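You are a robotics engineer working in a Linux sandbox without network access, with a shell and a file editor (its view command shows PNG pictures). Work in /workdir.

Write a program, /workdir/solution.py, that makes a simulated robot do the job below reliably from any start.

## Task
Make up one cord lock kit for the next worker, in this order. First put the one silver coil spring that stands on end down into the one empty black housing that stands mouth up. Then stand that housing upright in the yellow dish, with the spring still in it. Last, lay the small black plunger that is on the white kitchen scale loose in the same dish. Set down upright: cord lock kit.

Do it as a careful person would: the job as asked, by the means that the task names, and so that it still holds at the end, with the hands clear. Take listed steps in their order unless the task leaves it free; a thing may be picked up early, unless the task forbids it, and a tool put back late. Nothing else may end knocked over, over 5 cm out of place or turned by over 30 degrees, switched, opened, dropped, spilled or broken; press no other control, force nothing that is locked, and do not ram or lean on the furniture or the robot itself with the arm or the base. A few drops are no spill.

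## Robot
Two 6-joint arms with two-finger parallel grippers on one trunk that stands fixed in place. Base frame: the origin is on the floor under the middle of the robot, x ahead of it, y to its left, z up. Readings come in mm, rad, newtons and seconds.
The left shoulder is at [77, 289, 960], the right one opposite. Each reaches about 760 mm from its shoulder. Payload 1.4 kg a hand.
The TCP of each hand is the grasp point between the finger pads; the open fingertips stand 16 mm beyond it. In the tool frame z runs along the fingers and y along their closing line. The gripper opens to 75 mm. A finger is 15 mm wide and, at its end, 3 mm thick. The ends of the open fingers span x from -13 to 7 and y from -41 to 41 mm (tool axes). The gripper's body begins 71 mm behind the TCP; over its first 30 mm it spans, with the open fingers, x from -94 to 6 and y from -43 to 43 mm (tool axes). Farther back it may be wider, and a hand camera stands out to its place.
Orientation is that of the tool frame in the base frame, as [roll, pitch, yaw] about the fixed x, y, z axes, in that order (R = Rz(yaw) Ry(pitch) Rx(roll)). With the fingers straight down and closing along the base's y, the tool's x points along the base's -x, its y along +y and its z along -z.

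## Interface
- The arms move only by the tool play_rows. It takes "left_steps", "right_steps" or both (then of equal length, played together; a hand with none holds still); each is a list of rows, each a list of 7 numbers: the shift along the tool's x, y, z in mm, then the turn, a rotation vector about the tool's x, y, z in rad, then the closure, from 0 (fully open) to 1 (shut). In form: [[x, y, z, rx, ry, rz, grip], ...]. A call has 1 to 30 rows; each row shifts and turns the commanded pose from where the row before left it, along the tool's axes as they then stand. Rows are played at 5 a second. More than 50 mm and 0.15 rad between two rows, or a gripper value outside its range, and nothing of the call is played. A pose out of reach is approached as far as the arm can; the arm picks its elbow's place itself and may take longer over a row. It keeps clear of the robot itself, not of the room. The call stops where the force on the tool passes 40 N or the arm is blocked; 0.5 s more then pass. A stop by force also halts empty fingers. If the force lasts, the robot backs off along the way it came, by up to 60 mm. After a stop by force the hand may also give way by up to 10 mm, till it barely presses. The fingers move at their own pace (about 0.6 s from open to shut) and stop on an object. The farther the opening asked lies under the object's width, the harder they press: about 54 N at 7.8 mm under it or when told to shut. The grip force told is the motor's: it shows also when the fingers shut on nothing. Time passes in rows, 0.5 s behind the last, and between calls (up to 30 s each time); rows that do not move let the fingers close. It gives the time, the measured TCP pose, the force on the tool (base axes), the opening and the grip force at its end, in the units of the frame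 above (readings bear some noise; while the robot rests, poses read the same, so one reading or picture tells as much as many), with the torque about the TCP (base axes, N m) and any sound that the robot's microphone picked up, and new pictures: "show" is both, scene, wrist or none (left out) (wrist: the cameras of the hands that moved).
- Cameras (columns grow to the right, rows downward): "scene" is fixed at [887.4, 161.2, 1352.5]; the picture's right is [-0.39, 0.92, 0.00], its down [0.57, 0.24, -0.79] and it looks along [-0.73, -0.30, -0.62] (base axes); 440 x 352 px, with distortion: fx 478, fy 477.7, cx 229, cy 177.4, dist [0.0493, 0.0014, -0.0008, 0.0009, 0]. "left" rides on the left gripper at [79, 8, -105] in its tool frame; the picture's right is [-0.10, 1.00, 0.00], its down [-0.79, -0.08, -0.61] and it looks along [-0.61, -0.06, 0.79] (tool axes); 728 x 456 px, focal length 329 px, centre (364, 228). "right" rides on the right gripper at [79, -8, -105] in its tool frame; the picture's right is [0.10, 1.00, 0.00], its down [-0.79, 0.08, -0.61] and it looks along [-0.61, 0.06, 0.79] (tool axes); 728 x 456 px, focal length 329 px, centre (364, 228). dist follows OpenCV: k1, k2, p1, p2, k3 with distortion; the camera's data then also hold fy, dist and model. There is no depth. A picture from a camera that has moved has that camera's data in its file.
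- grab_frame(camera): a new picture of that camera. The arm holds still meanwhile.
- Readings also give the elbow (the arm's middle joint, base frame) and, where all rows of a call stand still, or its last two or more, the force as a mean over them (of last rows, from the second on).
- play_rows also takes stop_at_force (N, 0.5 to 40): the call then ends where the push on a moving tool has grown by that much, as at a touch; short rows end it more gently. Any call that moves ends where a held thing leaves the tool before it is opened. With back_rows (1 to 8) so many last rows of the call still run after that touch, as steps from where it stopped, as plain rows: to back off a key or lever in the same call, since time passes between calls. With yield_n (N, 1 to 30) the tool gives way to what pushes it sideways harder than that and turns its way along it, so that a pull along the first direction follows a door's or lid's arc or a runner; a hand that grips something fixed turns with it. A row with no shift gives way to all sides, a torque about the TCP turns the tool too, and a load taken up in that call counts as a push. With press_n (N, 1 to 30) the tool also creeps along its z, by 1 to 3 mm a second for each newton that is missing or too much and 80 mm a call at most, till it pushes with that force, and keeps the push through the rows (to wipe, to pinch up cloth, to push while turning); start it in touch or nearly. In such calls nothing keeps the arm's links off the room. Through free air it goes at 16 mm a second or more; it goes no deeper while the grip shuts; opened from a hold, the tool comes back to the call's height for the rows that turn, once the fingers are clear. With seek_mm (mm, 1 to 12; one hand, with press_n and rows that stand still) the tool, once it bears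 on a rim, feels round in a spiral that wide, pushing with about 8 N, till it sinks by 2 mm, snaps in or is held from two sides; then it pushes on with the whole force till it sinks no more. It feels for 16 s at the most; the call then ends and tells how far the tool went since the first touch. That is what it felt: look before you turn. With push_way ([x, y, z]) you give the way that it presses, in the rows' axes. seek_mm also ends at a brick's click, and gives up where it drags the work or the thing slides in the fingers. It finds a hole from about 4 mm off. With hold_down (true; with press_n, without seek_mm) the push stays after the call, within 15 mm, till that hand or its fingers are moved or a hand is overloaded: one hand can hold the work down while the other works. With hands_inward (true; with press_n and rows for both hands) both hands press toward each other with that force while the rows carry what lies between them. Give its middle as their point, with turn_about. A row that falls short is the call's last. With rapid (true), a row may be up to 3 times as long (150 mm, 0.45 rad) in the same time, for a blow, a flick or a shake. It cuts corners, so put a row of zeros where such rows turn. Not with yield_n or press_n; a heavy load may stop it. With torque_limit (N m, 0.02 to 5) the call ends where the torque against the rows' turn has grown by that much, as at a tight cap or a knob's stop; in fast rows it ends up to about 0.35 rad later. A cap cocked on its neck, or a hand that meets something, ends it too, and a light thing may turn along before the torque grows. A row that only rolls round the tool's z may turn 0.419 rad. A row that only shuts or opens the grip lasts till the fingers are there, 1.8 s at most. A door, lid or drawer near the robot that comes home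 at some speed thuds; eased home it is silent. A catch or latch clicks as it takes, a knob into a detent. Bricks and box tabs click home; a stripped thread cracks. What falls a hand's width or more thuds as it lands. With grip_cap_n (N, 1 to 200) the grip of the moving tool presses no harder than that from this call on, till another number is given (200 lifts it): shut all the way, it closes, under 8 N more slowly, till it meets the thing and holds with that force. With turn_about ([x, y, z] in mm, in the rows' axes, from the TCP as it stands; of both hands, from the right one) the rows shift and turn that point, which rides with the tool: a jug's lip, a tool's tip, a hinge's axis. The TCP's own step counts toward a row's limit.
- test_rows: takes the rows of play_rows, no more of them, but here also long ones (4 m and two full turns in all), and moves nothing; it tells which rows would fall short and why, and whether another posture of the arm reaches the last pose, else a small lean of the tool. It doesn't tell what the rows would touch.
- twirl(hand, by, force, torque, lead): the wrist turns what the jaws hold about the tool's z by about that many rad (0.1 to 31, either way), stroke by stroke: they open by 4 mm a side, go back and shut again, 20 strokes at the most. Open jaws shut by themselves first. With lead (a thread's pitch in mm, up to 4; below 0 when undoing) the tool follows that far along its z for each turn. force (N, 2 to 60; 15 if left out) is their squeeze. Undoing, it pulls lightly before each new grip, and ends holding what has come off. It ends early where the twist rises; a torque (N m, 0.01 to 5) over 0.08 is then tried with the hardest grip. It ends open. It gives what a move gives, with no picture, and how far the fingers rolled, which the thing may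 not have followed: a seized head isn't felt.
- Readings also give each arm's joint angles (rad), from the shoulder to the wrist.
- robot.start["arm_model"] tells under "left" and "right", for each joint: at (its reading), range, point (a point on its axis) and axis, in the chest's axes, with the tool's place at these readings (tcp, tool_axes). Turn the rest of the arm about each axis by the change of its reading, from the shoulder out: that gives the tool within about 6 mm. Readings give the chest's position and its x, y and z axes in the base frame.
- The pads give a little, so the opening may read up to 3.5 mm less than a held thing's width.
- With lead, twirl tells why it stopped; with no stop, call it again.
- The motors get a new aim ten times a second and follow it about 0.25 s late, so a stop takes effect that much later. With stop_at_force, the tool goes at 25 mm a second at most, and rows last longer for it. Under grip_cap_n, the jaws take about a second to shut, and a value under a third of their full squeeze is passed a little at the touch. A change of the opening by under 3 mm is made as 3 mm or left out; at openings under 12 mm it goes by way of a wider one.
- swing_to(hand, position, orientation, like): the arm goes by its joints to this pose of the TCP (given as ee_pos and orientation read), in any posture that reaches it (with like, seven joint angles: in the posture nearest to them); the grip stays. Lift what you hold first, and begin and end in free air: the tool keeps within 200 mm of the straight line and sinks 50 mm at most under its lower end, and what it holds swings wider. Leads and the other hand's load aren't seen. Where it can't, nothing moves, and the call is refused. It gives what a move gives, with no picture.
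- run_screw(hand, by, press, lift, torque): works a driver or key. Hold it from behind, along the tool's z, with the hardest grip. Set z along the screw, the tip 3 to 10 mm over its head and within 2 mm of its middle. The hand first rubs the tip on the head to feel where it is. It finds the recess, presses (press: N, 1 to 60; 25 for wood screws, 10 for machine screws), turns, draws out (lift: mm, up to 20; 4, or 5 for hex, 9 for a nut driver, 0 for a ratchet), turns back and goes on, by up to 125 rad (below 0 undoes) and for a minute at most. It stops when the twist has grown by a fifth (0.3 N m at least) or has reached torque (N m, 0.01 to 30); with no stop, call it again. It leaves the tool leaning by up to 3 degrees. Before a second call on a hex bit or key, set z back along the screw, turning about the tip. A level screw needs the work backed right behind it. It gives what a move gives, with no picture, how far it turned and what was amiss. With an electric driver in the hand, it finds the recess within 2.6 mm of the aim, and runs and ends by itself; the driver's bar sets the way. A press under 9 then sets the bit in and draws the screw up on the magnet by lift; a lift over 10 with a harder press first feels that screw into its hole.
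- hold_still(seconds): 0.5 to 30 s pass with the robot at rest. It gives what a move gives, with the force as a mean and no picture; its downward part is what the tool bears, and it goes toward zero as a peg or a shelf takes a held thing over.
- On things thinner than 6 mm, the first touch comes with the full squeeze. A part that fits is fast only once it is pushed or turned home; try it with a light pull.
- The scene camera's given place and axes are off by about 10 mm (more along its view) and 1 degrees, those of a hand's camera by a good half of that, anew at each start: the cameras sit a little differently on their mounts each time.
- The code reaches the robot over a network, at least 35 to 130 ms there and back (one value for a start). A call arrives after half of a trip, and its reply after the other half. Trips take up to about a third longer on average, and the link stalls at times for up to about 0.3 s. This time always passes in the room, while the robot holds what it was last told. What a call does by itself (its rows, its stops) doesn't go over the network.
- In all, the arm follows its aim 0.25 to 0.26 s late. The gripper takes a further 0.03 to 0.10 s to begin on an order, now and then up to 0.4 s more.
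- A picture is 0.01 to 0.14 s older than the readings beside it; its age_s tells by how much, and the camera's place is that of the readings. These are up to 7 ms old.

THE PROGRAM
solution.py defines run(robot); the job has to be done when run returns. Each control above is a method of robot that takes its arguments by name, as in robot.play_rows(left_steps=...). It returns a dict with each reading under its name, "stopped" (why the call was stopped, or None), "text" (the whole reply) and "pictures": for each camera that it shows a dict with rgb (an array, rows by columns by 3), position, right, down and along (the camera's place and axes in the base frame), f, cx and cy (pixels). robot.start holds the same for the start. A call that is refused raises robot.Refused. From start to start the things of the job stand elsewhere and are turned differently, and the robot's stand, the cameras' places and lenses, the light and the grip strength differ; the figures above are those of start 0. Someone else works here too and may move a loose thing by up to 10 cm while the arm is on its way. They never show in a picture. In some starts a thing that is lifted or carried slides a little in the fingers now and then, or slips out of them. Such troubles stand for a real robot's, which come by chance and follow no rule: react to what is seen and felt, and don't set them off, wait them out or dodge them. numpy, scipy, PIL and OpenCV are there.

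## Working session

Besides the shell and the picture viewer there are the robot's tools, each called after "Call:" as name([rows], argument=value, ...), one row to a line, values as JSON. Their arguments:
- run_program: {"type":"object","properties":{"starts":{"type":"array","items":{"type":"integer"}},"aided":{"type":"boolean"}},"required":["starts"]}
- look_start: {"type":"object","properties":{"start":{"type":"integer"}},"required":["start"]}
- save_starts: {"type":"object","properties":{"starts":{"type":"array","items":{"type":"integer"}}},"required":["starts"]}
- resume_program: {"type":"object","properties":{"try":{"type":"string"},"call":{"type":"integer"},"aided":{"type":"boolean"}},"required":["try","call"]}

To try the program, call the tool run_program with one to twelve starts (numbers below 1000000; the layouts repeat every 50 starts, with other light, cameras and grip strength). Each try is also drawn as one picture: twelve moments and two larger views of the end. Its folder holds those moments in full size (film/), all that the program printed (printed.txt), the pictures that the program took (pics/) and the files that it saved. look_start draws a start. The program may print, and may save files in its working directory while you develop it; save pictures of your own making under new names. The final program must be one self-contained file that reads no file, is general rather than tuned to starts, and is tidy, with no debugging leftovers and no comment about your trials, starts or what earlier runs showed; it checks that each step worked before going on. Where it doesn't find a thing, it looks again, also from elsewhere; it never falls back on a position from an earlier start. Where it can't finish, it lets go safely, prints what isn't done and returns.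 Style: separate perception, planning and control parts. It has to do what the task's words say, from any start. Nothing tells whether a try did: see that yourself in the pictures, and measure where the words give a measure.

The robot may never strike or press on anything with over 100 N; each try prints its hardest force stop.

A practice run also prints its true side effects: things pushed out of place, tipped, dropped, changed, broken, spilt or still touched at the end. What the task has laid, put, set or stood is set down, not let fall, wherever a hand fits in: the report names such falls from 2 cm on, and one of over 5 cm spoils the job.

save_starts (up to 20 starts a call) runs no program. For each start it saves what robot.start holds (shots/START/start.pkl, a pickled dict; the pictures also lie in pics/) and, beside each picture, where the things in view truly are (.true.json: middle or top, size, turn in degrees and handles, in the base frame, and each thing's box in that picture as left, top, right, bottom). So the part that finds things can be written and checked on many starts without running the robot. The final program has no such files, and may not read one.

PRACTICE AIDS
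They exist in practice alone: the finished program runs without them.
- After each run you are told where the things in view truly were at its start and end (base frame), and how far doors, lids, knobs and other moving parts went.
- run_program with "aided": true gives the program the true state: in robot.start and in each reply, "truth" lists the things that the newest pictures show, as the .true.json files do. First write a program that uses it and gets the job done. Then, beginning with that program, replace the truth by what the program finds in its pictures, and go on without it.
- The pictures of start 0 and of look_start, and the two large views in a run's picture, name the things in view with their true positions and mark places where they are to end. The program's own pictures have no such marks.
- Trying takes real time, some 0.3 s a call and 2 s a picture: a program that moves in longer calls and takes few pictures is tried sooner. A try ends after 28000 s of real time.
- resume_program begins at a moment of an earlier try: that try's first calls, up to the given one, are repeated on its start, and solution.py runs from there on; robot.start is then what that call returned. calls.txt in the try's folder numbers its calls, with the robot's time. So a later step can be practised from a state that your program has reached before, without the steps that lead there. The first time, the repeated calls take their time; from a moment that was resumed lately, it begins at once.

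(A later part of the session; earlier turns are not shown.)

View /workdir/m.png

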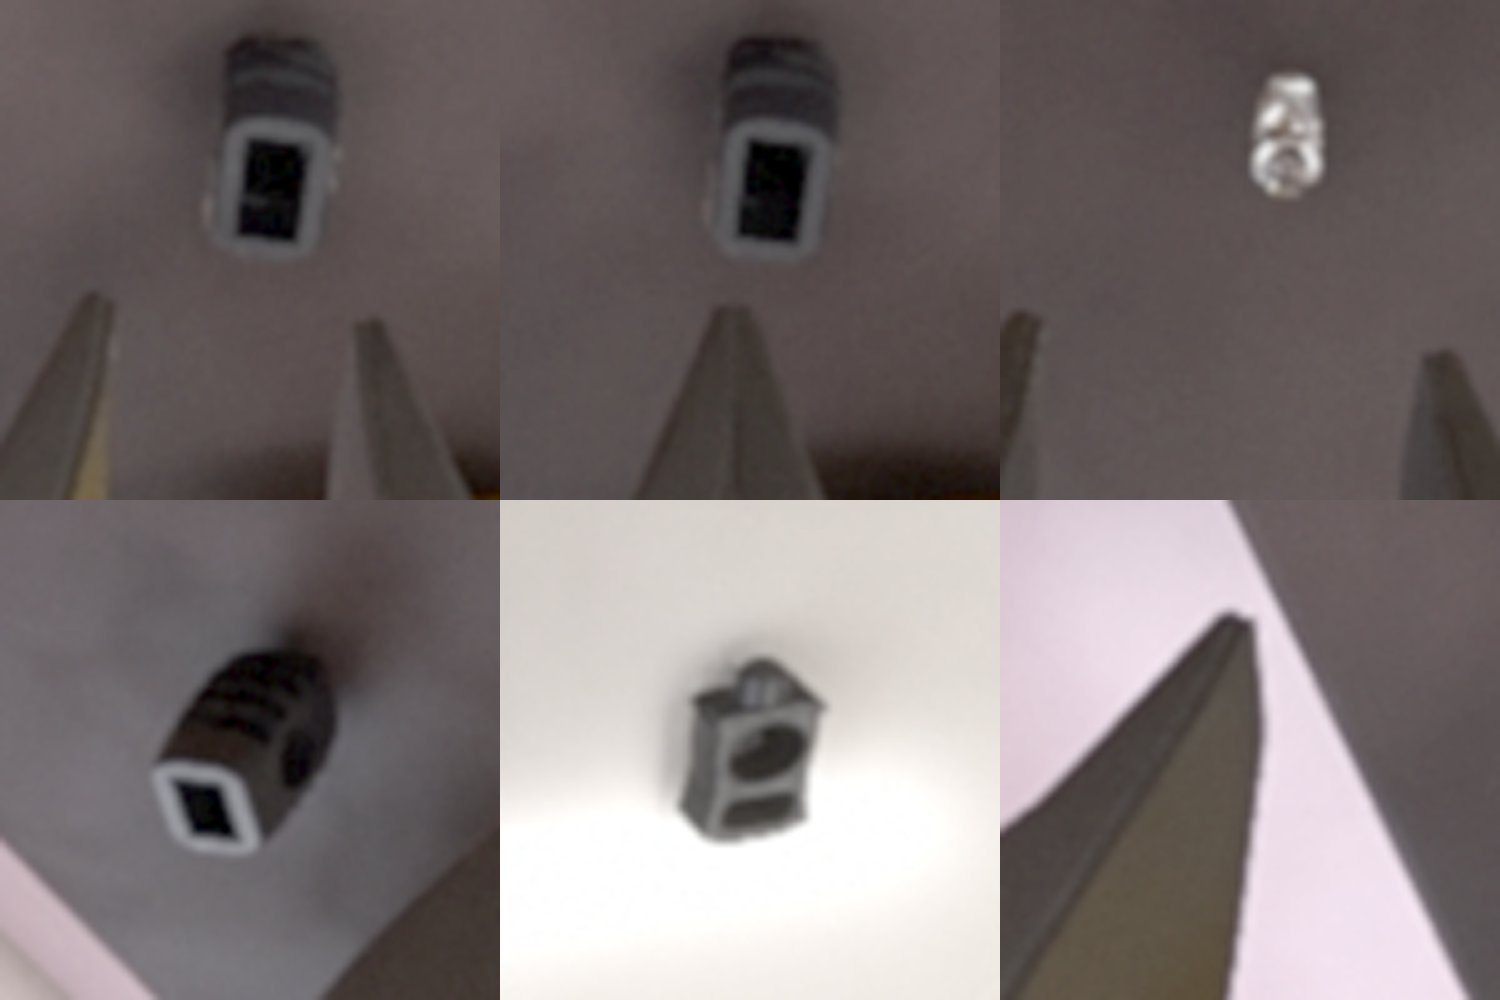

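```bash
cd /workdir; cat > kin.py <<'E'
import numpy as np
from scipy.spatial.transform import Rotation as Rot
J=[0,1,3,4,5,6]
class Kin:
    def __init__(s,start,h):
        m=start['arm_model'][h]
        s.at=np.array(m['at'])[J]; s.pt=np.array(m['point'])[J]; s.ax=np.array(m['axis'])[J]; s.ax/=np.linalg.norm(s.ax,axis=1)[:,None]
        s.tcp=np.array(m['tcp']); s.R=Rot.from_matrix(np.array(m['tool_axes']).T).as_matrix(); s.base=np.array([0,0,960.])
        s.rng=np.array(m['range'])[J]
    def fk(s,q,full=False):
        R=np.eye(3);t=s.base.copy();A=[];P=[];F=[]
        for i in range(6):
            A.append(R@s.ax[i]);P.append(R@s.pt[i]+t)
            Ri=Rot.from_rotvec(s.ax[i]*(q[i]-s.at[i])).as_matrix()
            t=t+R@(s.pt[i]-Ri@s.pt[i]);R=R@Ri;F.append((R,t))
        p=R@s.tcp+t
        if full: return p,R@s.R,np.array(A),np.array(P),F
        return p,R@s.R
    def jac(s,q):
        p,R,A,P,F=s.fk(q,True)
        return np.vstack([np.cross(A,p-P).T,A.T])
    def ik(s,p,R,q):
        q=np.array(q,float)
        for i in range(30):
            p0,R0=s.fk(q); e=np.r_[p-p0,Rot.from_matrix(R@R0.T).as_rotvec()]
            d=np.linalg.solve(s.jac(q),e); q+=d*min(1,0.3/np.abs(d).max())
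            if np.abs(d).max()<1e-8: break
        return q
def pose(r,h): return np.array(r[h+'_ee_pos'],float), Rot.from_euler('xyz',r[h+'_orientation']).as_matrix()
E
python3 -c "
import pickle,numpy as np
from kin import *
np.set_printoptions(suppress=True,linewidth=200,precision=1)
L=pickle.load(open('runs/003_start0/log.pkl','rb'));h='right'
K=Kin(L[0][2],h)
q0=None
for tag,st,r in L[1:]:
    q=np.array(r[h+'_joint angles'])[J];p,R=pose(r,h)
    qm=K.ik(p,R,q);qc=K.ik(st['p'],st['R'],q)
    if tag=='h55': q0=qc
    if q0 is None: continue
    print('%5s'%tag,'cmd',(qc-q0)*1e3,'meas',(qm-q0)*1e3,'err',(qm-qc)*1e3,'rd-ik',(q-qm)*1e3)
print(K.jac(q0))
"
```

```text
  h55 cmd [0. 0. 0. 0. 0. 0.] meas [-1.5 -9.8  2.3 -2.1 -0.3  2.5] err [-1.5 -9.8  2.3 -2.1 -0.3  2.5] rd-ik [ 1.5 -0.8  1.3  0.5  0.5 -1.2]
  g75 cmd [0. 0. 0. 0. 0. 0.] meas [ -0.5 -10.1   2.3  -1.8  -0.3   1.5] err [ -0.5 -10.1   2.3  -1.8  -0.3   1.5] rd-ik [ 0.5 -0.5  1.3  0.3  0.5 -0.2]
  g92 cmd [0. 0. 0. 0. 0. 0.] meas [ -0.4 -10.3   3.   -2.4  -0.3   1.6] err [ -0.4 -10.3   3.   -2.4  -0.3   1.6] rd-ik [ 0.4 -0.3  0.5  0.8  0.5 -0.3]
 g100 cmd [0. 0. 0. 0. 0. 0.] meas [ -0.4 -10.3   3.   -2.4  -0.3   1.6] err [ -0.4 -10.3   3.   -2.4  -0.3   1.6] rd-ik [ 0.4 -0.3  0.5  0.8  0.5 -0.3]
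   y+ cmd [ 2.2  1.3 -2.2  0.9  0.   2.2] meas [ 1.4 -9.5  2.9 -2.4  0.5  3.5] err [ -0.8 -10.7   5.1  -3.4   0.5   1.3] rd-ik [ 0.5 -1.1  0.6  0.9 -0.2 -0.2]
   y+ cmd [ 4.5  2.5 -4.4  1.9  0.   4.5] meas [ 2.3 -9.9  3.3 -2.3  0.5  4.3] err [ -2.2 -12.4   7.7  -4.2   0.5  -0.1] rd-ik [-0.3 -0.7  0.3  0.8 -0.2 -1. ]
   y+ cmd [ 6.7  3.8 -6.6  2.8  0.   6.7] meas [ 2.2 -8.   1.7 -1.1 -0.9  2.3] err [ -4.5 -11.8   8.2  -3.9  -0.9  -4.4] rd-ik [-0.3 -0.6  1.9 -0.4  1.1  1. ]
   y+ cmd [ 8.9  5.1 -8.8  3.8  0.   8.9] meas [ 6.8 -9.   3.  -1.4 -0.8  6.8] err [ -2.1 -14.1  11.8  -5.2  -0.8  -2.1] rd-ik [ 0.2  0.5 -1.4  0.9  1.1  0.5]
   y+ cmd [ 11.1   6.3 -11.1   4.7   0.   11.1] meas [ 9.  -5.5 -0.1 -1.9 -0.8  9. ] err [ -2.2 -11.8  11.   -6.6  -0.8  -2.1] rd-ik [-0.   0.9 -0.4  1.3  1.   1.3]
   y+ cmd [ 13.3   7.6 -13.3   5.7   0.   13.3] meas [10.3 -6.2  0.2 -1.5 -0.8 10.4] err [ -3.  -13.8  13.6  -7.2  -0.8  -2.9] rd-ik [ 0.6  1.6 -0.7  1.   1.   1.9]
   y+ cmd [ 15.6   8.9 -15.6   6.7   0.   15.6] meas [12.7 -5.6 -0.8 -1.1 -0.8 12.8] err [ -2.8 -14.5  14.8  -7.7  -0.8  -2.8] rd-ik [-0.8  1.   0.4  0.5  1.   1.5]
   y+ cmd [ 17.8  10.3 -17.9   7.6   0.   17.8] meas [14.7 -3.4 -5.   0.9 -0.8 14.8] err [ -3.1 -13.7  12.9  -6.7  -0.8  -3. ] rd-ik [-0.8 -0.2  1.5 -1.5  1.   0.5]
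   y- cmd [ 15.6   8.9 -15.6   6.7   0.   15.6] meas [11.6 -4.3 -3.5  0.3 -0.8 14.6] err [ -4.  -13.2  12.1  -6.3  -0.8  -0.9] rd-ik [ 0.4 -0.3  0.  -0.8  1.  -0.3]
   y- cmd [ 13.3   7.6 -13.3   5.7   0.   13.3] meas [11.3 -2.8 -4.7  0.1 -0.8 14.4] err [ -2.  -10.5   8.6  -5.6  -0.8   1. ] rd-ik [-0.4 -0.8  1.3 -0.6  1.  -0.1]
   y- cmd [ 11.1   6.3 -11.1   4.7   0.   11.1] meas [12.2 -3.1 -4.6  0.3 -0.8 14.3] err [ 1.1 -9.5  6.5 -4.4 -0.8  3.1] rd-ik [-0.3 -0.4  1.2 -0.8  1.   0. ]
   y- cmd [ 8.9  5.1 -8.8  3.8  0.   8.9] meas [ 9.2 -2.7 -5.4  0.6 -0.8 12.2] err [ 0.3 -7.7  3.4 -3.1 -0.8  3.3] rd-ik [-0.2 -0.9  2.  -1.2  1.   2.1]
   y- cmd [ 6.7  3.8 -6.6  2.8  0.   6.7] meas [ 7.  -3.6 -5.1  1.2 -0.8 10.1] err [ 0.3 -7.4  1.5 -1.6 -0.8  3.4] rd-ik [-0.1  0.   1.6 -1.8  1.   2.2]
   y- cmd [ 4.5  2.5 -4.4  1.9  0.   4.5] meas [ 7.1 -3.8 -4.3  0.7 -0.8 10.2] err [ 2.6 -6.3  0.  -1.2 -0.8  5.7] rd-ik [-0.1  0.2  0.9 -1.2  1.   2.1]
   y- cmd [ 2.2  1.3 -2.2  0.9  0.   2.2] meas [ 6.3 -3.3 -4.7  0.6 -0.8  9.3] err [ 4.  -4.6 -2.5 -0.4 -0.8  7.1] rd-ik [ 0.7 -0.2  1.2 -1.1  1.   1. ]
   y- cmd [-0.  0.  0. -0.  0.  0.] meas [ 4.2 -3.9 -0.1 -1.4 -0.   7.3] err [ 4.2 -3.9 -0.1 -1.4 -0.   7.3] rd-ik [-0.2 -0.7 -0.3  0.8  0.2  0. ]
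   x+ cmd [-0.8  3.4 -5.8  2.5 -0.  -0.8] meas [ 3.2 -3.9  0.3 -1.8 -0.   6.3] err [ 4.  -7.2  6.2 -4.3 -0.   7.1] rd-ik [ 0.7  0.3 -0.8  1.3  0.2  1. ]
   x+ cmd [ -1.7   6.7 -11.7   5.   -0.   -1.7] meas [ 2.5 -5.2  2.2 -2.4 -0.   5.6] err [  4.1 -11.9  13.9  -7.4  -0.    7.2] rd-ik [-0.5  1.6 -2.6  1.8  0.2  1.7]
   x+ cmd [ -2.5  10.1 -17.6   7.5  -0.   -2.5] meas [ 2.8 -4.8  1.  -1.6 -0.   5.9] err [  5.3 -14.9  18.6  -9.1  -0.    8.4] rd-ik [ 1.1  1.2 -1.5  1.1  0.2  1.4]
   x+ cmd [ -3.3  13.5 -23.5  10.   -0.   -3.3] meas [ -0.    2.7 -12.1   2.   -0.9   3. ] err [  3.3 -10.8  11.5  -8.1  -0.9   6.3] rd-ik [-0.  -0.2  1.6 -0.5  1.1  0.3]
   x+ cmd [ -4.1  16.9 -29.5  12.6  -0.   -4.1] meas [  0.7   5.8 -17.5   4.3  -0.9   3.8] err [  4.8 -11.1  12.   -8.3  -0.9   7.9] rd-ik [-0.8 -0.4  0.1  1.2  1.1 -0.5]
   x+ cmd [ -4.9  20.3 -35.5  15.2  -0.   -4.9] meas [ -0.5  10.  -27.    8.    0.5   2.5] err [  4.4 -10.3   8.4  -7.1   0.5   7.4] rd-ik [-1.5 -0.6  0.6 -1.6 -0.2  0.8]
   x+ cmd [ -5.7  23.7 -41.5  17.7  -0.   -5.7] meas [ -1.5  10.2 -29.5  10.3   0.4   1.5] err [  4.2 -13.5  12.   -7.4   0.4   7.2] rd-ik [-0.5 -0.8  1.1  0.1 -0.2 -0.2]
   x+ cmd [ -6.5  27.2 -47.5  20.3  -0.   -6.5] meas [ -2.4  14.5 -37.8  14.4   0.4   0.7] err [  4.2 -12.7   9.7  -6.    0.4   7.2] rd-ik [-0.7 -0.1 -0.6  1.1 -0.2  0.6]
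   x- cmd [ -5.7  23.7 -41.5  17.7  -0.   -5.7] meas [ -2.8  14.  -37.4  13.1  -1.1   1.3] err [ 3.  -9.7  4.1 -4.6 -1.1  7. ] rd-ik [ 0.7  0.4 -1.1  0.3  1.3 -0. ]
   x- cmd [ -4.9  20.3 -35.5  15.2  -0.   -4.9] meas [ -2.8  14.3 -38.   13.4  -1.1   1.2] err [ 2.1 -6.  -2.5 -1.8 -1.1  6.1] rd-ik [ 0.8  0.1 -0.5  0.1  1.3  0.1]
   x- cmd [ -4.1  16.9 -29.5  12.6  -0.   -4.1] meas [ -0.4  14.1 -36.2  13.9   1.2   1.6] err [ 3.7 -2.8 -6.7  1.3  1.2  5.7] rd-ik [ 0.4  0.4  0.8 -0.4 -1.  -0.3]
   x- cmd [ -3.3  13.5 -23.5  10.   -0.   -3.3] meas [ -1.6  14.6 -31.7  13.8   0.8   2.4] err [ 1.6  1.1 -8.2  3.8  0.8  5.7] rd-ik [-0.4 -0.2  2.3 -0.3 -0.6 -1.1]
   x- cmd [ -2.5  10.1 -17.6   7.5  -0.   -2.5] meas [ -1.   14.3 -21.5   9.8  -0.1   2.1] err [ 1.5  4.2 -3.9  2.2 -0.1  4.6] rd-ik [ 0.9  0.1  0.   0.7  0.4 -0.8]
   x- cmd [ -1.7   6.7 -11.7   5.   -0.   -1.7] meas [  0.   13.1 -11.4   5.8   0.9   2.1] err [1.7 6.4 0.3 0.8 0.9 3.8] rd-ik [-0.1 -0.7  1.  -0.3 -0.6 -0.8]
   x- cmd [-0.8  3.4 -5.8  2.5 -0.  -0.8] meas [-0.2 12.5 -3.5  0.6  0.3  3.9] err [ 0.7  9.2  2.4 -1.9  0.3  4.7] rd-ik [ 0.1 -0.1  0.   0.9 -0.1 -2.6]
   x- cmd [-0.  0.  0. -0.  0.  0.] meas [ 0.2 11.2  3.2 -2.   0.5  2.2] err [ 0.2 11.2  3.2 -2.   0.5  2.2] rd-ik [-0.3  1.2 -1.7  0.5 -0.2 -1. ]
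   z+ cmd [ 0.  -1.6 -1.5  3.2  0.   0. ] meas [ 0.2 10.9  2.8  0.2 -0.9  2.3] err [ 0.2 12.5  4.4 -3.  -0.9  2.3] rd-ik [-0.3 -0.5 -1.3 -0.7  1.1 -1. ]
   z+ cmd [-0.  -3.2 -3.1  6.3  0.  -0. ] meas [-0.6  9.9  2.5  0.1  0.5  2.4] err [-0.6 13.1  5.6 -6.2  0.5  2.4] rd-ik [ 0.6  0.5 -0.9 -0.6 -0.2 -1.1]
   z+ cmd [-0.  -4.9 -4.6  9.5  0.   0. ] meas [ 0.4  7.2  2.7  1.2 -1.   2.4] err [ 0.4 12.1  7.3 -8.3 -1.   2.4] rd-ik [ 1.6  0.2 -1.1  0.3  1.3 -1.1]
   z+ cmd [-0.  -6.4 -6.2 12.6  0.   0. ] meas [ 0.4  7.2  2.7  1.2 -1.   2.4] err [  0.4  13.7   8.9 -11.5  -1.    2.4] rd-ik [ 1.6  0.2 -1.1  0.3  1.3 -1.1]
   z+ cmd [-0.  -8.  -7.8 15.8  0.   0. ] meas [ 1.1  7.4  0.4  8.2 -0.   3.1] err [ 1.1 15.5  8.2 -7.6 -0.   3.1] rd-ik [-1.1 -0.   1.2 -1.7  0.3 -1.8]
   z+ cmd [ 0.  -9.6 -9.4 19.   0.   0. ] meas [ 2.3  7.6 -4.7 13.1 -0.   2.3] err [ 2.3 17.2  4.7 -5.9 -0.   2.3] rd-ik [-0.4 -0.1  1.2 -0.6  0.3 -1. ]
   z+ cmd [  0.  -11.2 -11.   22.2   0.    0. ] meas [ 1.1  5.8 -7.3 17.5 -0.   2.1] err [ 1.1 17.   3.7 -4.7 -0.   2.1] rd-ik [ 0.8 -0.4 -0.1 -0.   0.3 -0.8]
   z+ cmd [ -0.  -12.7 -12.6  25.4   0.    0. ] meas [ -0.6   7.1 -11.8  23.4   0.2   1.3] err [-0.6 19.9  0.9 -1.9  0.2  1.3] rd-ik [ 0.6 -1.7  3.3 -1.   0.1 -0.1]
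   z- cmd [ -0.  -11.2 -11.   22.2   0.    0. ] meas [-1.8  5.6 -9.  19.5 -0.   1.2] err [-1.8 16.7  2.  -2.7 -0.   1.2] rd-ik [-0.3 -0.2 -1.4  1.   0.2  0.1]
   z- cmd [-0.  -9.6 -9.4 19.   0.  -0. ] meas [ 0.1  5.8 -9.9 20.1 -0.   1.1] err [ 0.1 15.4 -0.5  1.1 -0.   1.1] rd-ik [-0.2 -0.4  1.5  0.4  0.2  0.2]
   z- cmd [-0.  -8.  -7.8 15.8  0.   0. ] meas [ -0.6   6.8 -11.1  20.3   0.    0.4] err [-0.6 14.8 -3.3  4.5  0.   0.4] rd-ik [ 0.5 -1.3  2.6 -0.9  0.2  0.9]
   z- cmd [-0.  -6.4 -6.2 12.6  0.   0. ] meas [ -0.2   7.5 -11.9  20.5  -0.    0.8] err [-0.2 13.9 -5.8  7.8 -0.   0.8] rd-ik [ 0.2 -2.1  3.5 -1.   0.2  0.5]
   z- cmd [-0.  -4.9 -4.6  9.5  0.  -0. ] meas [ -0.5   7.4 -11.5  18.1  -0.8   0.6] err [-0.5 12.2 -6.9  8.6 -0.8  0.6] rd-ik [ 0.4 -2.   3.1 -0.6  1.1  0.7]
   z- cmd [ 0.  -3.2 -3.1  6.3  0.   0. ] meas [ 0.3  7.4 -8.8  8.9  0.9  2.3] err [ 0.3 10.6 -5.8  2.6  0.9  2.3] rd-ik [-0.3  0.   0.4  1.6 -0.6 -1. ]
   z- cmd [ 0.  -1.6 -1.5  3.2  0.   0. ] meas [ 0.3  6.9 -8.1  7.3 -0.6  2.3] err [ 0.3  8.6 -6.5  4.1 -0.6  2.3] rd-ik [-0.3  0.5 -0.4  1.2  0.9 -1. ]
   z- cmd [-0. -0.  0. -0.  0.  0.] meas [-0.   7.3 -9.1  5.1 -0.8  2. ] err [-0.   7.3 -9.1  5.1 -0.8  2. ] rd-ik [-0.   0.1  0.7  0.4  1.  -0.8]
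   up cmd [  0.  -62.2 -85.1 147.3   0.    0. ] meas [ -1.1 -47.8 -88.4 152.3  -0.    0.9] err [-1.1 14.4 -3.3  4.9 -0.   0.9] rd-ik [-1.  -0.7  3.  -2.8  0.2  0.4]
 s100 cmd [ 323.8   62.5 -280.2  217.6    0.   323.8] meas [ 315.8   56.7 -284.1  220.    -4.4  315.9] err [-8.  -5.9 -4.   2.4 -4.4 -7.9] rd-ik [ 0.2 -0.3  1.7 -0.6  0.6 -0.6]
  s50 cmd [ 323.8  124.4 -183.1   58.7    0.   323.8] meas [ 320.9  119.9 -202.5   70.2   -3.8  319. ] err [ -2.8  -4.5 -19.3  11.5  -3.8  -4.7] rd-ik [ 0.  -0.5  2.  -2.8 -0.   0.3]
[[-162.  -134.  -323.4 -225.2   58.    15.8]
 [ 352.   -49.8 -120.3  -83.7 -155.9   41.1]
 [   0.  -366.4 -196.5   33.   -29.1   -0. ]
 [   0.    -0.3   -0.3   -0.3   -0.9    0. ]
 [   0.     0.9    0.9    0.9   -0.3   -0. ]
 [   1.     0.     0.    -0.    -0.    -1. ]]
```

```bash
cd /workdir; cat > rect.py <<'E'
import cv2,numpy as np,pickle
def rectify(pic,x0,x1,y0,y1,z=750,res=1.0,img=None):
    xs=np.arange(x0,x1,res);ys=np.arange(y0,y1,res)
    X,Y=np.meshgrid(xs,ys,indexing='ij')
    P=np.stack([X,Y,np.full_like(X,z)],-1)-pic['position']
    d=P@pic['along'];u=pic['cx']+pic['f']*(P@pic['right'])/d;v=pic['cy']+pic['f']*(P@pic['down'])/d
    u[d<=0]=-10
    return cv2.remap(pic['rgb'] if img is None else img,u.astype(np.float32),v.astype(np.float32),cv2.INTER_LINEAR)
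if __name__=='__main__':
    out=[]
    for s in [0,1,2,3,4,5,6,8]:
        d=pickle.load(open(f'shots/{s}/start.pkl','rb'));p=d['pictures']['left']
        g=np.log(p['rgb'].astype(np.float32).mean(2)+5)
        r=rectify(p,180,480,-200,300,img=g)
        b=cv2.GaussianBlur(r,(0,0),1.5)-cv2.GaussianBlur(r,(0,0),8)
        out.append(np.clip(128+b*2000,0,255).astype(np.uint8))
    cv2.imwrite('m.png',np.vstack([np.hstack(out[i:i+2]) for i in range(0,8,2)]))
E
python3 rect.py
```

```text
(no output)
```

View /workdir/m.png

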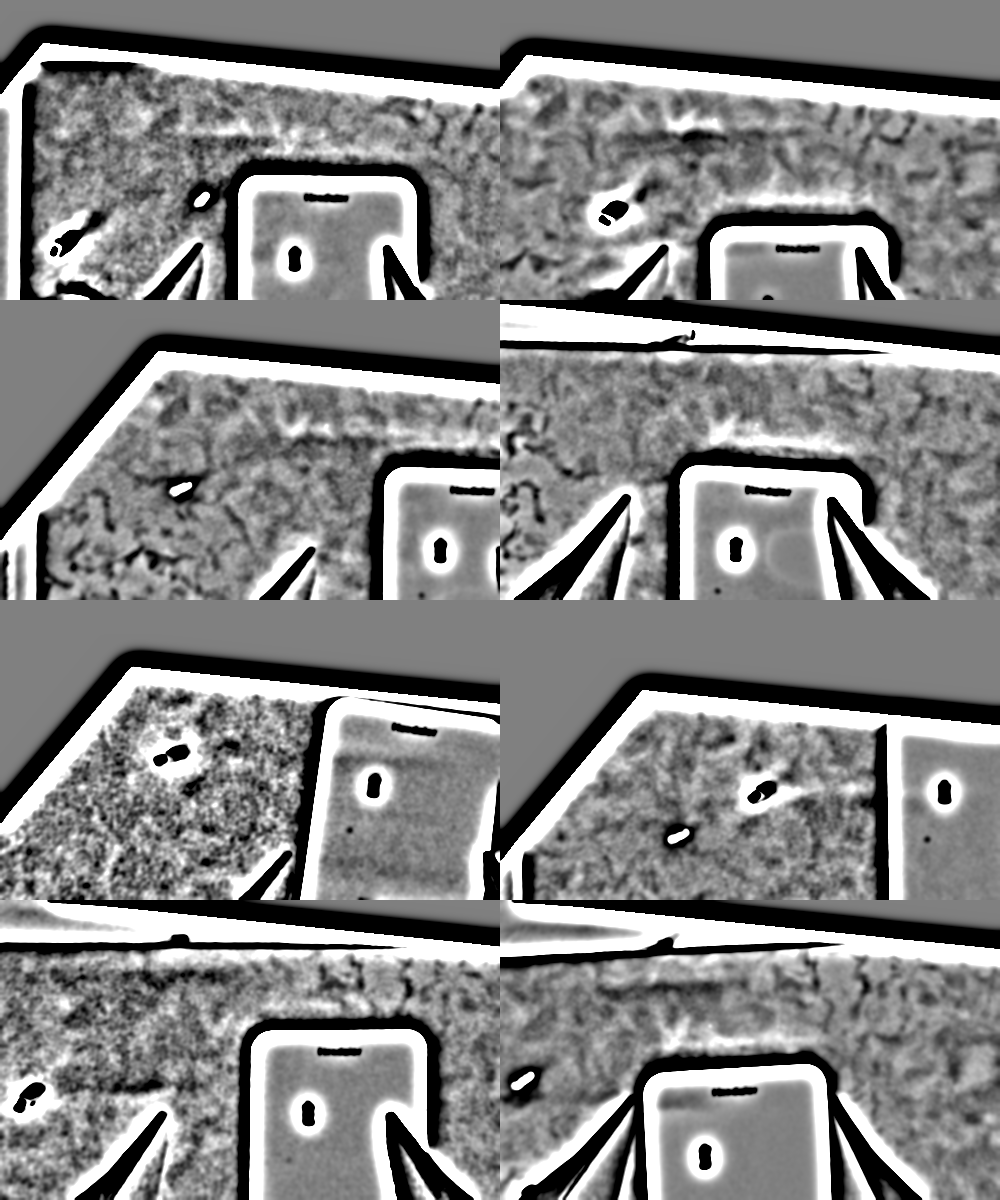

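```bash
cd /workdir; cat > exp_base.py <<'E'
import numpy as np, pickle, time
from scipy.spatial.transform import Rotation as Rot
LOG=[]
def pose(r,h): return np.array(r[h+'_ee_pos'],float), Rot.from_euler('xyz',r[h+'_orientation']).as_matrix()
def down(yaw): return Rot.from_euler('z',yaw).as_matrix()@np.diag([-1.,1,-1])
class A:
    def __init__(s,robot,h):
        s.robot=robot;s.h=h;s.p,s.R=pose(robot.start,h);s.g=0;s.r=robot.start
    def rows(s,way,g):
        rows=[]
        for p,R in way:
            rows.append([float(x) for x in list(s.R.T@(p-s.p))+list(Rot.from_matrix(s.R.T@R).as_rotvec())+[g]]); s.p,s.R=np.array(p,float),R
        return rows
    def play(s,way,g=None,show='none',tag='',**kw):
        s.g=s.g if g is None else g
        r=s.robot.play_rows(**{s.h+'_steps':s.rows(way,s.g)},show=show,**kw); s.r=r
        mp,mR=pose(r,s.h)
        print(s.h,tag,'cmd',np.round(s.p,1),'err',np.round(mp-s.p,1),np.round(np.degrees(Rot.from_matrix(mR@s.R.T).as_rotvec()),2),'F',r[s.h+'_contact_force'],'w',r[s.h+'_width'],r['clock'],r['stopped'])
        LOG.append((tag,dict(p=s.p,R=s.R,g=s.g,h=s.h),r))
        return r
    def go(s,p,R=None,g=None,show='none',step=40,tag='',hold=0,**kw):
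        R=s.R if R is None else R; p=np.array(p,float)
        rv=Rot.from_matrix(s.R.T@R).as_rotvec()
        n=int(max(1,np.ceil(np.linalg.norm(p-s.p)/step),np.ceil(np.linalg.norm(rv)/0.14)))
        way=[(s.p+(p-s.p)*(i+1)/n,s.R@Rot.from_rotvec(rv*(i+1)/n).as_matrix()) for i in range(n)]
        return s.play(way+[way[-1]]*hold,g,show,tag,**kw)
E
cat exp_base.py > solution.py; cat >> solution.py <<'E'
def run(robot):
    T={t['name']:t for t in robot.start['truth']}
    LOG.append(('start',None,robot.start))
    sc=np.array(T['kitchen scale']['centre'])
    rng=np.random.default_rng(1)
    L=A(robot,'left');R=A(robot,'right')
    L.go([250,400,1020],down(0)); R.go([250,-400,1020],down(0))
    for a,y0,park in ((R,0.6,[250,-400,1020]),(L,-0.3,[250,400,1020])):
        a.go([300,sc[1]-30,1000],g=1)
        for i in range(22 if a is R else 14):
            yaw=y0+rng.uniform(-1.3,1.3)
            z=rng.uniform(830,960)
            f=np.array([np.cos(yaw),np.sin(yaw),0]);s=np.array([-f[1],f[0],0])
            p=sc+f*rng.uniform(-10,40)+s*rng.uniform(-100,100);p[2]=z
            p[0]=min(p[0],sc[0]+30);p[1]=min(p[1],sc[1]+20)
            Rm=down(yaw)
            if i%3==2: Rm=Rm@Rot.from_rotvec([rng.uniform(-.2,.2),rng.uniform(-.2,.2),0]).as_matrix()
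            a.go(p,Rm,show='wrist',tag='v',hold=2)
            if i%4==0:
                for d in ([0,12,0],[12,0,0],[0,0,12]):
                    a.go(p+d,Rm,tag='o'); a.go(p,Rm,show='wrist',tag='b',hold=2)
                    if i>8: break
                    a.go(p-d,Rm,tag='o'); a.go(p,Rm,show='wrist',tag='b',hold=2)
        a.go([300,sc[1]-30,1000],down(0));a.go(park,down(0))
    pickle.dump(LOG,open('log.pkl','wb'))
E
```

```text
(no output)
```

Call:
run_program(starts=[0,8,26], aided=true)

```text
start 0: the program ran to its end; ended at 168 s after 124 calls; force stops 0; side effects: none; picture: runs/004_start0/film.png
truly, at the start (base frame, mm): coil spring middle [368.0, -2.0, 758.0], turned -159.0 degrees; housing pocket top [412.0, -138.0, 752.0], turned 159.0 degrees; cord lock housing with spring middle [412.0, -138.0, 762.0], turned 159.0 degrees; yellow dish top [511.0, -135.0, 757.0], turned -19.0 degrees; cord lock plunger middle [416.0, 92.0, 771.0], turned 90.0 degrees; kitchen scale middle [450.0, 122.0, 759.0], turned 90.0 degrees; kitchen scale tare button middle [536.0, 177.0, 769.0], slid to -0.0 (shut 0.0, open 2.0); yellow parts dish middle [511.0, -135.0, 769.0], turned -19.0 degrees; green drinking bottle middle [650.0, 272.0, 849.0], turned 90.0 degrees; hand brush middle [750.0, -168.0, 789.0], turned 180.0 degrees
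truly, at the end (base frame, mm): coil spring middle [368.0, -2.0, 758.0], turned -159.0 degrees; housing pocket top [412.0, -138.0, 752.0], turned 159.0 degrees; cord lock housing with spring middle [412.0, -138.0, 762.0], turned 159.0 degrees; yellow dish top [511.0, -135.0, 757.0], turned -19.0 degrees; cord lock plunger middle [416.0, 92.0, 771.0], turned 90.0 degrees; bottle cap middle [650.0, 272.0, 940.0], turned 90.0 degrees; kitchen scale middle [450.0, 122.0, 759.0], turned 90.0 degrees; kitchen scale tare button middle [536.0, 177.0, 769.0], slid to -0.0 (shut 0.0, open 2.0); green drinking bottle middle [650.0, 272.0, 849.0], turned 90.0 degrees
truly, parts that move: kitchen scale tare button slides from 0 (shut) to 2 (open) mm: -0 at the start, -0 to -0 on the way, -0 at the end
4 -0.14 -8.1 ] F [4.2, -2.5, 0.7] w 0.0 139.7 None
left v cmd [444.4 118.6 895. ] err [-16.3  18.4 -15.8] [-0.96 -1.53 -7.23] F [0.0, 0.8, 0.8] w 0.0 141.3 None
left o cmd [444.4 130.6 895. ] err [-16.8  16.1 -21.8] [-0.43 -0.77 -7.75] F [5.5, -4.6, 0.8] w 0.0 142.2 None
left b cmd [444.4 118.6 895. ] err [-19.6  21.4 -21.5] [-0.54 -0.78 -7.66] F [-2.5, 1.6, -1.1] w 0.0 143.3 None
left o cmd [444.4 106.6 895. ] err [-19.5  19.5 -20.5] [-0.87 -1.34 -7.78] F [-5.2, 3.5, -1.0] w 0.0 144.1 None
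left b cmd [444.4 118.6 895. ] err [-17.7  15.8 -22.6] [-0.63 -0.96 -7.79] F [2.5, -1.4, 0.3] w 0.0 145.3 None
left o cmd [456.4 118.6 895. ] err [-20.3  15.9 -21.2] [-0.65 -1.31 -7.69] F [-8.8, 2.9, -1.0] w 0.0 146.1 None
left b cmd [444.4 118.6 895. ] err [-19.5  19.3 -29.6] [-0.13  0.08 -7.81] F [5.4, -2.3, -1.4] w 0.0 147.2 None
left o cmd [432.4 118.6 895. ] err [-18.3  21.3 -26.3] [-0.32 -0.23 -7.73] F [5.7, -2.9, 0.4] w 0.0 148.0 None
left b cmd [444.4 118.6 895. ] err [-18.6  17.4 -19. ] [-0.85 -1.51 -7.55] F [-4.6, 2.2, 0.4] w 0.0 149.2 None
left o cmd [444.4 118.6 907. ] err [-20.4  17.9 -23.8] [-0.54 -0.78 -7.54] F [-6.5, 3.7, -2.1] w 0.0 149.9 None
left b cmd [444.4 118.6 895. ] err [-16.5  16.7 -14.8] [-0.93 -1.75 -7.57] F [0.1, -0.1, 2.5] w 0.0 151.1 None
left o cmd [444.4 118.6 883. ] err [-16.5  16.  -15.8] [-0.74 -1.5  -7.65] F [2.6, -1.7, 1.3] w 0.0 151.9 None
left b cmd [444.4 118.6 895. ] err [-21.   18.3 -25.6] [-0.32 -0.23 -7.61] F [-2.3, 1.0, -1.6] w 0.0 153.0 None
left v cmd [469.6 142.  932.1] err [-17.7  14.7 -17.2] [-0.08 -1.31 -7.69] F [-5.7, 0.7, -0.4] w 0.0 154.8 None
left v cmd [480.   94.  849.4] err [-18.1  17.5 -19.2] [-0.27 -1.18 -7.86] F [-1.8, 1.7, 0.8] w 0.0 156.4 None
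left v cmd [480.  142.  940.1] err [-15.1  13.  -25.5] [-0.43 -0.39 -7.88] F [4.4, -2.5, 1.3] w 0.0 158.3 None
left v cmd [480.  142.  939.4] err [-16.4  13.9 -18.6] [-0.23 -1.48 -7.53] F [-5.6, 0.3, -1.6] w 0.0 159.7 None
left o cmd [480.  154.  939.4] err [-13.4  11.6 -20.3] [-0.11 -1.22 -7.7 ] F [0.0, 0.8, -0.2] w 0.0 160.6 None
left b cmd [480.  142.  939.4] err [-15.1  16.9 -17.7] [-0.29 -1.38 -7.99] F [-5.8, 4.1, -0.7] w 0.0 161.8 None
left v cmd [467.1  84.2 920.2] err [-22.3  18.7 -19.4] [-0.25 -0.91 -8.04] F [1.8, 0.0, 0.7] w 0.0 164.3 None
left  cmd [ 300.   92. 1000.] err [-22.7  40.9 -25.6] [-0.57 -1.05 -7.89] F [5.2, -2.6, 2.0] w 0.0 165.9 None
left  cmd [ 250.  400. 1020.] err [ 14.3  43.2 -22.8] [ 0.26 -0.94 -7.59] F [-4.9, -3.7, -3.5] w 0.0 168.2 None

start 8: the program ran to its end; ended at 175 s after 124 calls; force stops 0; side effects: none; picture: runs/004_start8/film.png
truly, at the start (base frame, mm): coil spring middle [344.0, -158.0, 758.0], turned -25.0 degrees; housing pocket top [456.0, -158.0, 752.0], turned -114.0 degrees; cord lock housing with spring middle [456.0, -158.0, 762.0], turned -114.0 degrees; yellow dish top [681.0, -128.0, 757.0], turned 164.0 degrees; cord lock plunger middle [416.0, 11.0, 771.0], turned 90.0 degrees; kitchen scale middle [450.0, 41.0, 759.0], turned 90.0 degrees; kitchen scale tare button middle [536.0, 96.0, 769.0], slid to -0.0 (shut 0.0, open 2.0); bottle cap middle [650.0, 191.0, 940.0], turned 90.0 degrees; green drinking bottle middle [650.0, 191.0, 849.0], turned 90.0 degrees; yellow parts dish middle [681.0, -128.0, 769.0], turned 164.0 degrees; hand brush middle [750.0, -249.0, 789.0], turned 180.0 degrees
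truly, at the end (base frame, mm): coil spring middle [344.0, -158.0, 758.0], turned -25.0 degrees; housing pocket top [456.0, -158.0, 752.0], turned -114.0 degrees; cord lock housing with spring middle [456.0, -158.0, 762.0], turned -114.0 degrees; yellow dish top [681.0, -128.0, 757.0], turned 164.0 degrees; cord lock plunger middle [416.0, 11.0, 771.0], turned 90.0 degrees; bottle cap middle [650.0, 191.0, 940.0], turned 90.0 degrees; green drinking bottle middle [650.0, 191.0, 849.0], turned 90.0 degrees; kitchen scale middle [450.0, 41.0, 759.0], turned 90.0 degrees
truly, parts that move: kitchen scale tare button slides from 0 (shut) to 2 (open) mm: -0 at the start, -0 to -0 on the way, -0 at the end
rr [-53.9  26.4 -22.2] [ -0.92  -0.96 -27.58] F [-0.6, 1.1, -0.7] w 0.0 146.6 None
left o cmd [444.4  49.6 895. ] err [-51.6  24.3 -25.5] [ -0.49  -0.4  -27.86] F [4.4, -4.6, 0.6] w 0.0 147.4 None
left b cmd [444.4  37.6 895. ] err [-56.7  28.7 -25.6] [ -0.55  -0.51 -27.87] F [1.6, 0.3, -1.7] w 0.0 148.6 None
left o cmd [444.4  25.6 895. ] err [-61.5  28.1 -20.7] [ -0.87  -1.07 -27.92] F [-1.4, 1.7, -0.8] w 0.0 149.4 None
left b cmd [444.4  37.6 895. ] err [-57.4  23.6 -22. ] [ -0.69  -0.85 -27.89] F [2.9, -3.4, 0.1] w 0.0 150.7 None
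left o cmd [456.4  37.6 895. ] err [-58.2  18.4 -14. ] [ -1.15  -2.1  -27.73] F [-5.6, 3.2, -1.0] w 0.0 151.5 None
left b cmd [444.4  37.6 895. ] err [-58.4  27.1 -26.6] [-2.400e-01 -1.000e-02 -2.777e+01] F [3.5, -4.1, -0.3] w 0.0 152.7 None
left o cmd [432.4  37.6 895. ] err [-56.   32.  -22.2] [ -0.43  -0.46 -27.86] F [6.0, -4.1, -0.6] w 0.0 153.5 None
left b cmd [444.4  37.6 895. ] err [-57.6  25.1 -15. ] [ -1.14  -1.87 -27.73] F [-4.3, 2.3, -0.6] w 0.0 154.7 None
left o cmd [444.4  37.6 907. ] err [-58.5  26.3 -19. ] [ -0.82  -1.31 -27.68] F [-4.0, 3.7, -2.5] w 0.0 155.6 None
left b cmd [444.4  37.6 895. ] err [-54.3  23.2 -12.4] [ -1.15  -2.05 -27.73] F [0.4, 0.1, 2.7] w 0.0 156.8 None
left o cmd [444.4  37.6 883. ] err [-55.   22.9 -13.8] [ -1.03  -1.88 -27.71] F [-0.4, -0.2, 1.5] w 0.0 157.6 None
left b cmd [444.4  37.6 895. ] err [-58.3  25.8 -23.3] [ -0.69  -0.91 -27.78] F [-1.1, 1.9, -2.1] w 0.0 158.8 None
left v cmd [469.6  61.  932.1] err [-50.6  10.9 -16.5] [ -0.39  -2.12 -27.79] F [-6.1, 3.5, -2.2] w 0.0 160.6 None
left v cmd [480.   13.  849.4] err [-71.7  12.7 -14.2] [ -0.8   -2.   -28.14] F [-3.8, 3.0, 0.7] w 0.0 162.2 None
left v cmd [480.   61.  940.1] err [-50.    5.6 -23.7] [ -0.82  -0.94 -27.74] F [4.4, -4.5, 1.1] w 0.0 164.2 None
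left v cmd [480.   61.  939.4] err [-50.3   7.7 -17.4] [ -0.74  -1.94 -27.86] F [-5.0, 3.7, -1.7] w 0.0 165.7 None
left o cmd [480.   73.  939.4] err [-44.3   5.9 -16.9] [ -0.47  -1.67 -27.75] F [-9.9, 5.7, -2.9] w 0.0 166.5 None
left b cmd [480.   61.  939.4] err [-46.8  10.3 -15. ] [ -0.67  -1.8  -27.74] F [-2.8, 5.2, -1.1] w 0.0 167.7 None
left v cmd [467.1   3.2 920.2] err [-74.7  21.5 -20.5] [ -0.47  -1.14 -28.26] F [2.0, -0.9, 0.5] w 0.0 170.3 None
left  cmd [ 300.   11. 1000.] err [-52.   99.1 -27.1] [ -0.72  -1.31 -28.  ] F [5.4, -3.0, 1.4] w 0.0 171.9 None
left  cmd [ 250.  400. 1020.] err [134.3  78.6 -27.8] [ -0.2   -1.2  -27.71] F [-7.3, -3.0, -3.9] w 0.0 174.6 None

start 26: the program ran to its end; ended at 178 s after 124 calls; force stops 0; side effects: none; picture: runs/004_start26/film.png
truly, at the start (base frame, mm): coil spring middle [264.0, -192.0, 758.0], turned -118.0 degrees; housing pocket top [367.0, -187.0, 752.0], turned -145.0 degrees; cord lock housing with spring middle [367.0, -187.0, 762.0], turned -145.0 degrees; yellow dish top [536.0, -70.0, 757.0], turned 78.0 degrees; cord lock plunger middle [366.0, 73.0, 771.0], turned 90.0 degrees; kitchen scale middle [400.0, 103.0, 759.0], turned 90.0 degrees; kitchen scale tare button middle [486.0, 158.0, 769.0], slid to -0.0 (shut 0.0, open 2.0); yellow parts dish middle [536.0, -70.0, 769.0], turned 78.0 degrees; green drinking bottle middle [600.0, 253.0, 849.0], turned 90.0 degrees
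truly, at the end (base frame, mm): coil spring middle [264.0, -192.0, 758.0], turned -118.0 degrees; housing pocket top [367.0, -187.0, 752.0], turned -145.0 degrees; cord lock housing with spring middle [367.0, -187.0, 762.0], turned -145.0 degrees; yellow dish top [536.0, -70.0, 757.0], turned 78.0 degrees; cord lock plunger middle [366.0, 73.0, 771.0], turned 90.0 degrees; bottle cap middle [600.0, 253.0, 940.0], turned 90.0 degrees; kitchen scale middle [400.0, 103.0, 759.0], turned 90.0 degrees; kitchen scale tare button middle [486.0, 158.0, 769.0], slid to -0.0 (shut 0.0, open 2.0); green drinking bottle middle [600.0, 253.0, 849.0], turned 90.0 degrees
truly, parts that move: kitchen scale tare button slides from 0 (shut) to 2 (open) mm: -0 at the start, -0 to -0 on the way, -0 at the end
45.2 None
left v cmd [381.  123.  928.7] err [-6.8  0.7 -4.3] [ 0.39  0.32 -0.25] F [3.2, -1.8, 1.1] w 0.0 148.1 None
left v cmd [394.4  99.6 895. ] err [-7.8  2.2  0.5] [-0.28 -0.08  0.36] F [-2.6, 2.9, 1.1] w 0.0 149.7 None
left o cmd [394.4 111.6 895. ] err [-9.5 -0.1 -7.2] [ 0.21  0.71 -0.01] F [0.2, -1.5, -1.6] w 0.0 150.5 None
left b cmd [394.4  99.6 895. ] err [-8.3  1.5 -1. ] [-0.38 -0.15 -0.11] F [-3.1, 3.1, -0.8] w 0.0 151.8 None
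left o cmd [394.4  87.6 895. ] err [-7.4  1.6  0.3] [-0.47 -0.29 -0.25] F [-4.7, 4.2, -0.1] w 0.0 152.6 None
left b cmd [394.4  99.6 895. ] err [-8.2 -2.3 -4.8] [-0.02  0.38 -0.1 ] F [2.3, -2.4, -0.9] w 0.0 153.8 None
left o cmd [406.4  99.6 895. ] err [-6.9 -0.2  2.2] [-0.64 -0.61  0.01] F [-5.4, 2.4, -0.9] w 0.0 154.7 None
left b cmd [394.4  99.6 895. ] err [-6.8  2.7 -6.1] [ 0.25  0.78 -0.11] F [4.8, -3.0, -0.6] w 0.0 156.0 None
left o cmd [382.4  99.6 895. ] err [-6.   1.  -4.5] [ 0.07  0.51 -0.26] F [5.2, -1.9, 1.0] w 0.0 156.8 None
left b cmd [394.4  99.6 895. ] err [-8.6 -0.6  1.8] [-0.55 -0.48 -0.03] F [-4.1, 2.2, -0.7] w 0.0 158.0 None
left o cmd [394.4  99.6 907. ] err [-8.1  0.1 -0.5] [-0.37 -0.21  0.  ] F [-4.9, 2.1, -1.9] w 0.0 158.8 None
left b cmd [394.4  99.6 895. ] err [-4.6 -2.1  4.3] [-0.77 -0.87 -0.02] F [-0.7, 0.3, 1.5] w 0.0 160.1 None
left o cmd [394.4  99.6 883. ] err [-5.8 -1.9  2.9] [-0.6  -0.54 -0.1 ] F [0.0, -0.8, 1.9] w 0.0 160.9 None
left b cmd [394.4  99.6 895. ] err [-9.   0.5 -5.2] [-0.11  0.25 -0.06] F [-2.8, 1.5, -1.8] w 0.0 162.1 None
left v cmd [419.6 123.  932.1] err [-7.1  1.8  0.3] [ 0.07 -0.5  -0.02] F [-5.9, 2.7, -1.8] w 0.0 164.0 None
left v cmd [430.   75.  849.4] err [-7.7  4.2  2.3] [ 0.15 -0.27 -0.13] F [-5.1, 3.1, -1.1] w 0.0 165.6 None
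left v cmd [430.  123.  940.1] err [-5.4 -0.1 -8.3] [-0.11  0.54  0.35] F [4.2, -2.2, 0.6] w 0.0 167.7 None
left v cmd [430.  123.  939.4] err [-6.4  1.2  1.9] [-0.22 -0.93  0.15] F [-2.8, 2.2, 0.0] w 0.0 169.1 None
left o cmd [430.  135.  939.4] err [-7.   1.6 -6.6] [0.54 0.32 0.14] F [6.8, -3.7, 1.0] w 0.0 170.1 None
left b cmd [430.  123.  939.4] err [-5.9  4.2  0.5] [-0.1  -0.79  0.09] F [-3.6, 3.0, -2.0] w 0.0 171.3 None
left v cmd [417.1  65.2 920.2] err [-4.6  2.5  0. ] [-0.31 -0.58 -0.18] F [2.8, -0.3, 1.6] w 0.0 174.0 None
left  cmd [ 300.   73. 1000.] err [-3.2  2.1 -4.6] [-0.09 -0.11  0.02] F [4.5, -2.8, 2.3] w 0.0 175.4 None
left  cmd [ 250.  400. 1020.] err [-7.5  1.6 -5.2] [0.61 0.   0.32] F [-2.5, -2.4, -2.7] w 0.0 177.8 None
```

```bash
cd /workdir; python3 -c "
import pickle,numpy as np,cv2
from kin import *
L=pickle.load(open('runs/004_start8/log.pkl','rb'))
prev=0
for tag,st,r in L[1:]:
    h=st['h'];p,R=pose(r,h);e=np.linalg.norm(p-st['p'])
    if e>prev+8 and e>14: print(tag,h,st['p'].round(),p,r[h+'_joint angles'],[l for l in r['text'].split('\n') if ':' not in l or 'reach' in l or 'short' in l])
    prev=e
L=pickle.load(open('runs/004_start26/log.pkl','rb'))
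ims=[r['pictures'][st['h']]['rgb'][:,:,::-1] for tag,st,r in L[1:] if tag=='v']
cv2.imwrite('m.png',np.vstack([np.hstack(ims[i:i+2]) for i in (0,2,4)]))
"
```

```text
 right [ 300.   11. 1000.] [ 292.    -7.1 1000.1] [0.812, 0.525, 0.0, 1.079, 1.524, 1.56, 0.806] ['right hand out of reach, approached as far as the arm can: row 11 (row 11: joint 4 at its end (1 is at the shoulder); short by 20.0 mm and 0.0 rad)']
v right [395.  61. 954.] [300.8  -2.4 993.9] [0.808, 0.574, 0.0, 1.026, 1.527, 1.56, 0.75] ['right hand out of reach, approached as far as the arm can: row 1 (row 1: joint 4 at its end (1 is at the shoulder); short by 13.0 mm and 0.07 rad)']
v right [480.  26. 885.] [353.1 -83.7 921. ] [0.534, 0.456, 0.0, 1.499, 1.183, 1.567, 0.984] []
v right [470.  -7. 864.] [ 326.9 -106.4  897.9] [0.496, 0.305, 0.0, 1.803, 1.028, 1.562, 1.225] []
v right [444. -37. 956.] [ 288.8 -120.2  993. ] [0.518, 0.089, 0.0, 1.681, 1.365, 1.573, 1.36] []
v right [412. -39. 899.] [ 259.7 -102.4  934.3] [0.536, 0.038, 0.0, 2.002, 1.138, 1.422, 1.691] []
v right [457.  61. 942.] [349.8 -42.3 981.5] [0.745, 0.648, 0.0, 0.955, 1.52, 1.559, -0.206] []
v right [478.  16. 893.] [342.3 -97.8 926.4] [0.497, 0.321, 0.0, 1.665, 1.148, 1.571, 1.361] []
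v right [480.  58. 945.] [366.5 -62.  977.8] [0.714, 0.503, 0.0, 1.19, 1.311, 1.649, -0.173] []
v right [480. -14. 871.] [ 328.8 -124.3  905.6] [0.483, 0.33, 0.0, 1.737, 1.066, 1.569, 0.763] []
v right [476.  34. 924.] [349.1 -82.6 963.2] [0.552, 0.438, 0.0, 1.353, 1.326, 1.562, 0.826] []
 right [ 250. -400. 1020.] [ 135.2  -71.6 1036.5] [1.07, -0.14, 0.0, 1.728, 1.534, 1.573, 1.63] ['right hand out of reach, approached as far as the arm can: row 3 (row 3: joint 4 at its end (1 is at the shoulder); short by 29.0 mm and 0.0 rad)']
v left [480.  34. 912.] [440.4  33.5 932.1] [0.529, 0.927, 0.0, 0.667, 1.515, 1.567, 1.035] ['left hand out of reach, approached as far as the arm can: row 5 (row 5: joint 4 at its end (1 is at the shoulder); short by 12.0 mm and 0.035 rad)']
o left [492.  34. 912.] [440.5  33.8 927.8] [0.527, 0.937, 0.0, 0.665, 1.515, 1.567, 1.04] ['left hand out of reach, approached as far as the arm can: row 1 (row 1: joint 4 at its end (1 is at the shoulder); short by 10.0 mm and 0.0 rad)']
v left [464.  20. 885.] [409.4  26.7 905.3] [0.67, 0.932, 0.0, 0.764, 1.424, 1.564, -0.098] []
o left [486.  12. 939.] [416.4  16.3 922. ] [0.66, 0.986, 0.0, 0.592, 1.508, 1.564, 0.101] ['left hand out of reach, approached as far as the arm can: row 1 (row 1: joint 4 at its end (1 is at the shoulder); short by 11.0 mm and 0.0 rad)']
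v left [421. -11. 878.] [343.9  31.5 851.4] [0.801, 0.614, 0.0, 1.525, 0.904, 1.642, -0.113] []
v left [480.  13. 849.] [408.3  25.7 835.2] [0.674, 0.918, 0.0, 1.065, 1.121, 1.573, -0.051] []
v left [467.   3. 920.] [392.4  24.7 899.7] [0.672, 0.843, 0.0, 0.946, 1.33, 1.571, 0.204] []
 left [ 300.   11. 1000.] [248.  110.1 972.9] [0.747, 0.119, 0.0, 1.723, 1.274, 1.569, 0.26] []
 left [ 250.  400. 1020.] [384.3 478.6 992.2] [-0.417, 0.487, 0.0, 1.164, 1.477, 1.557, -0.901] []
```

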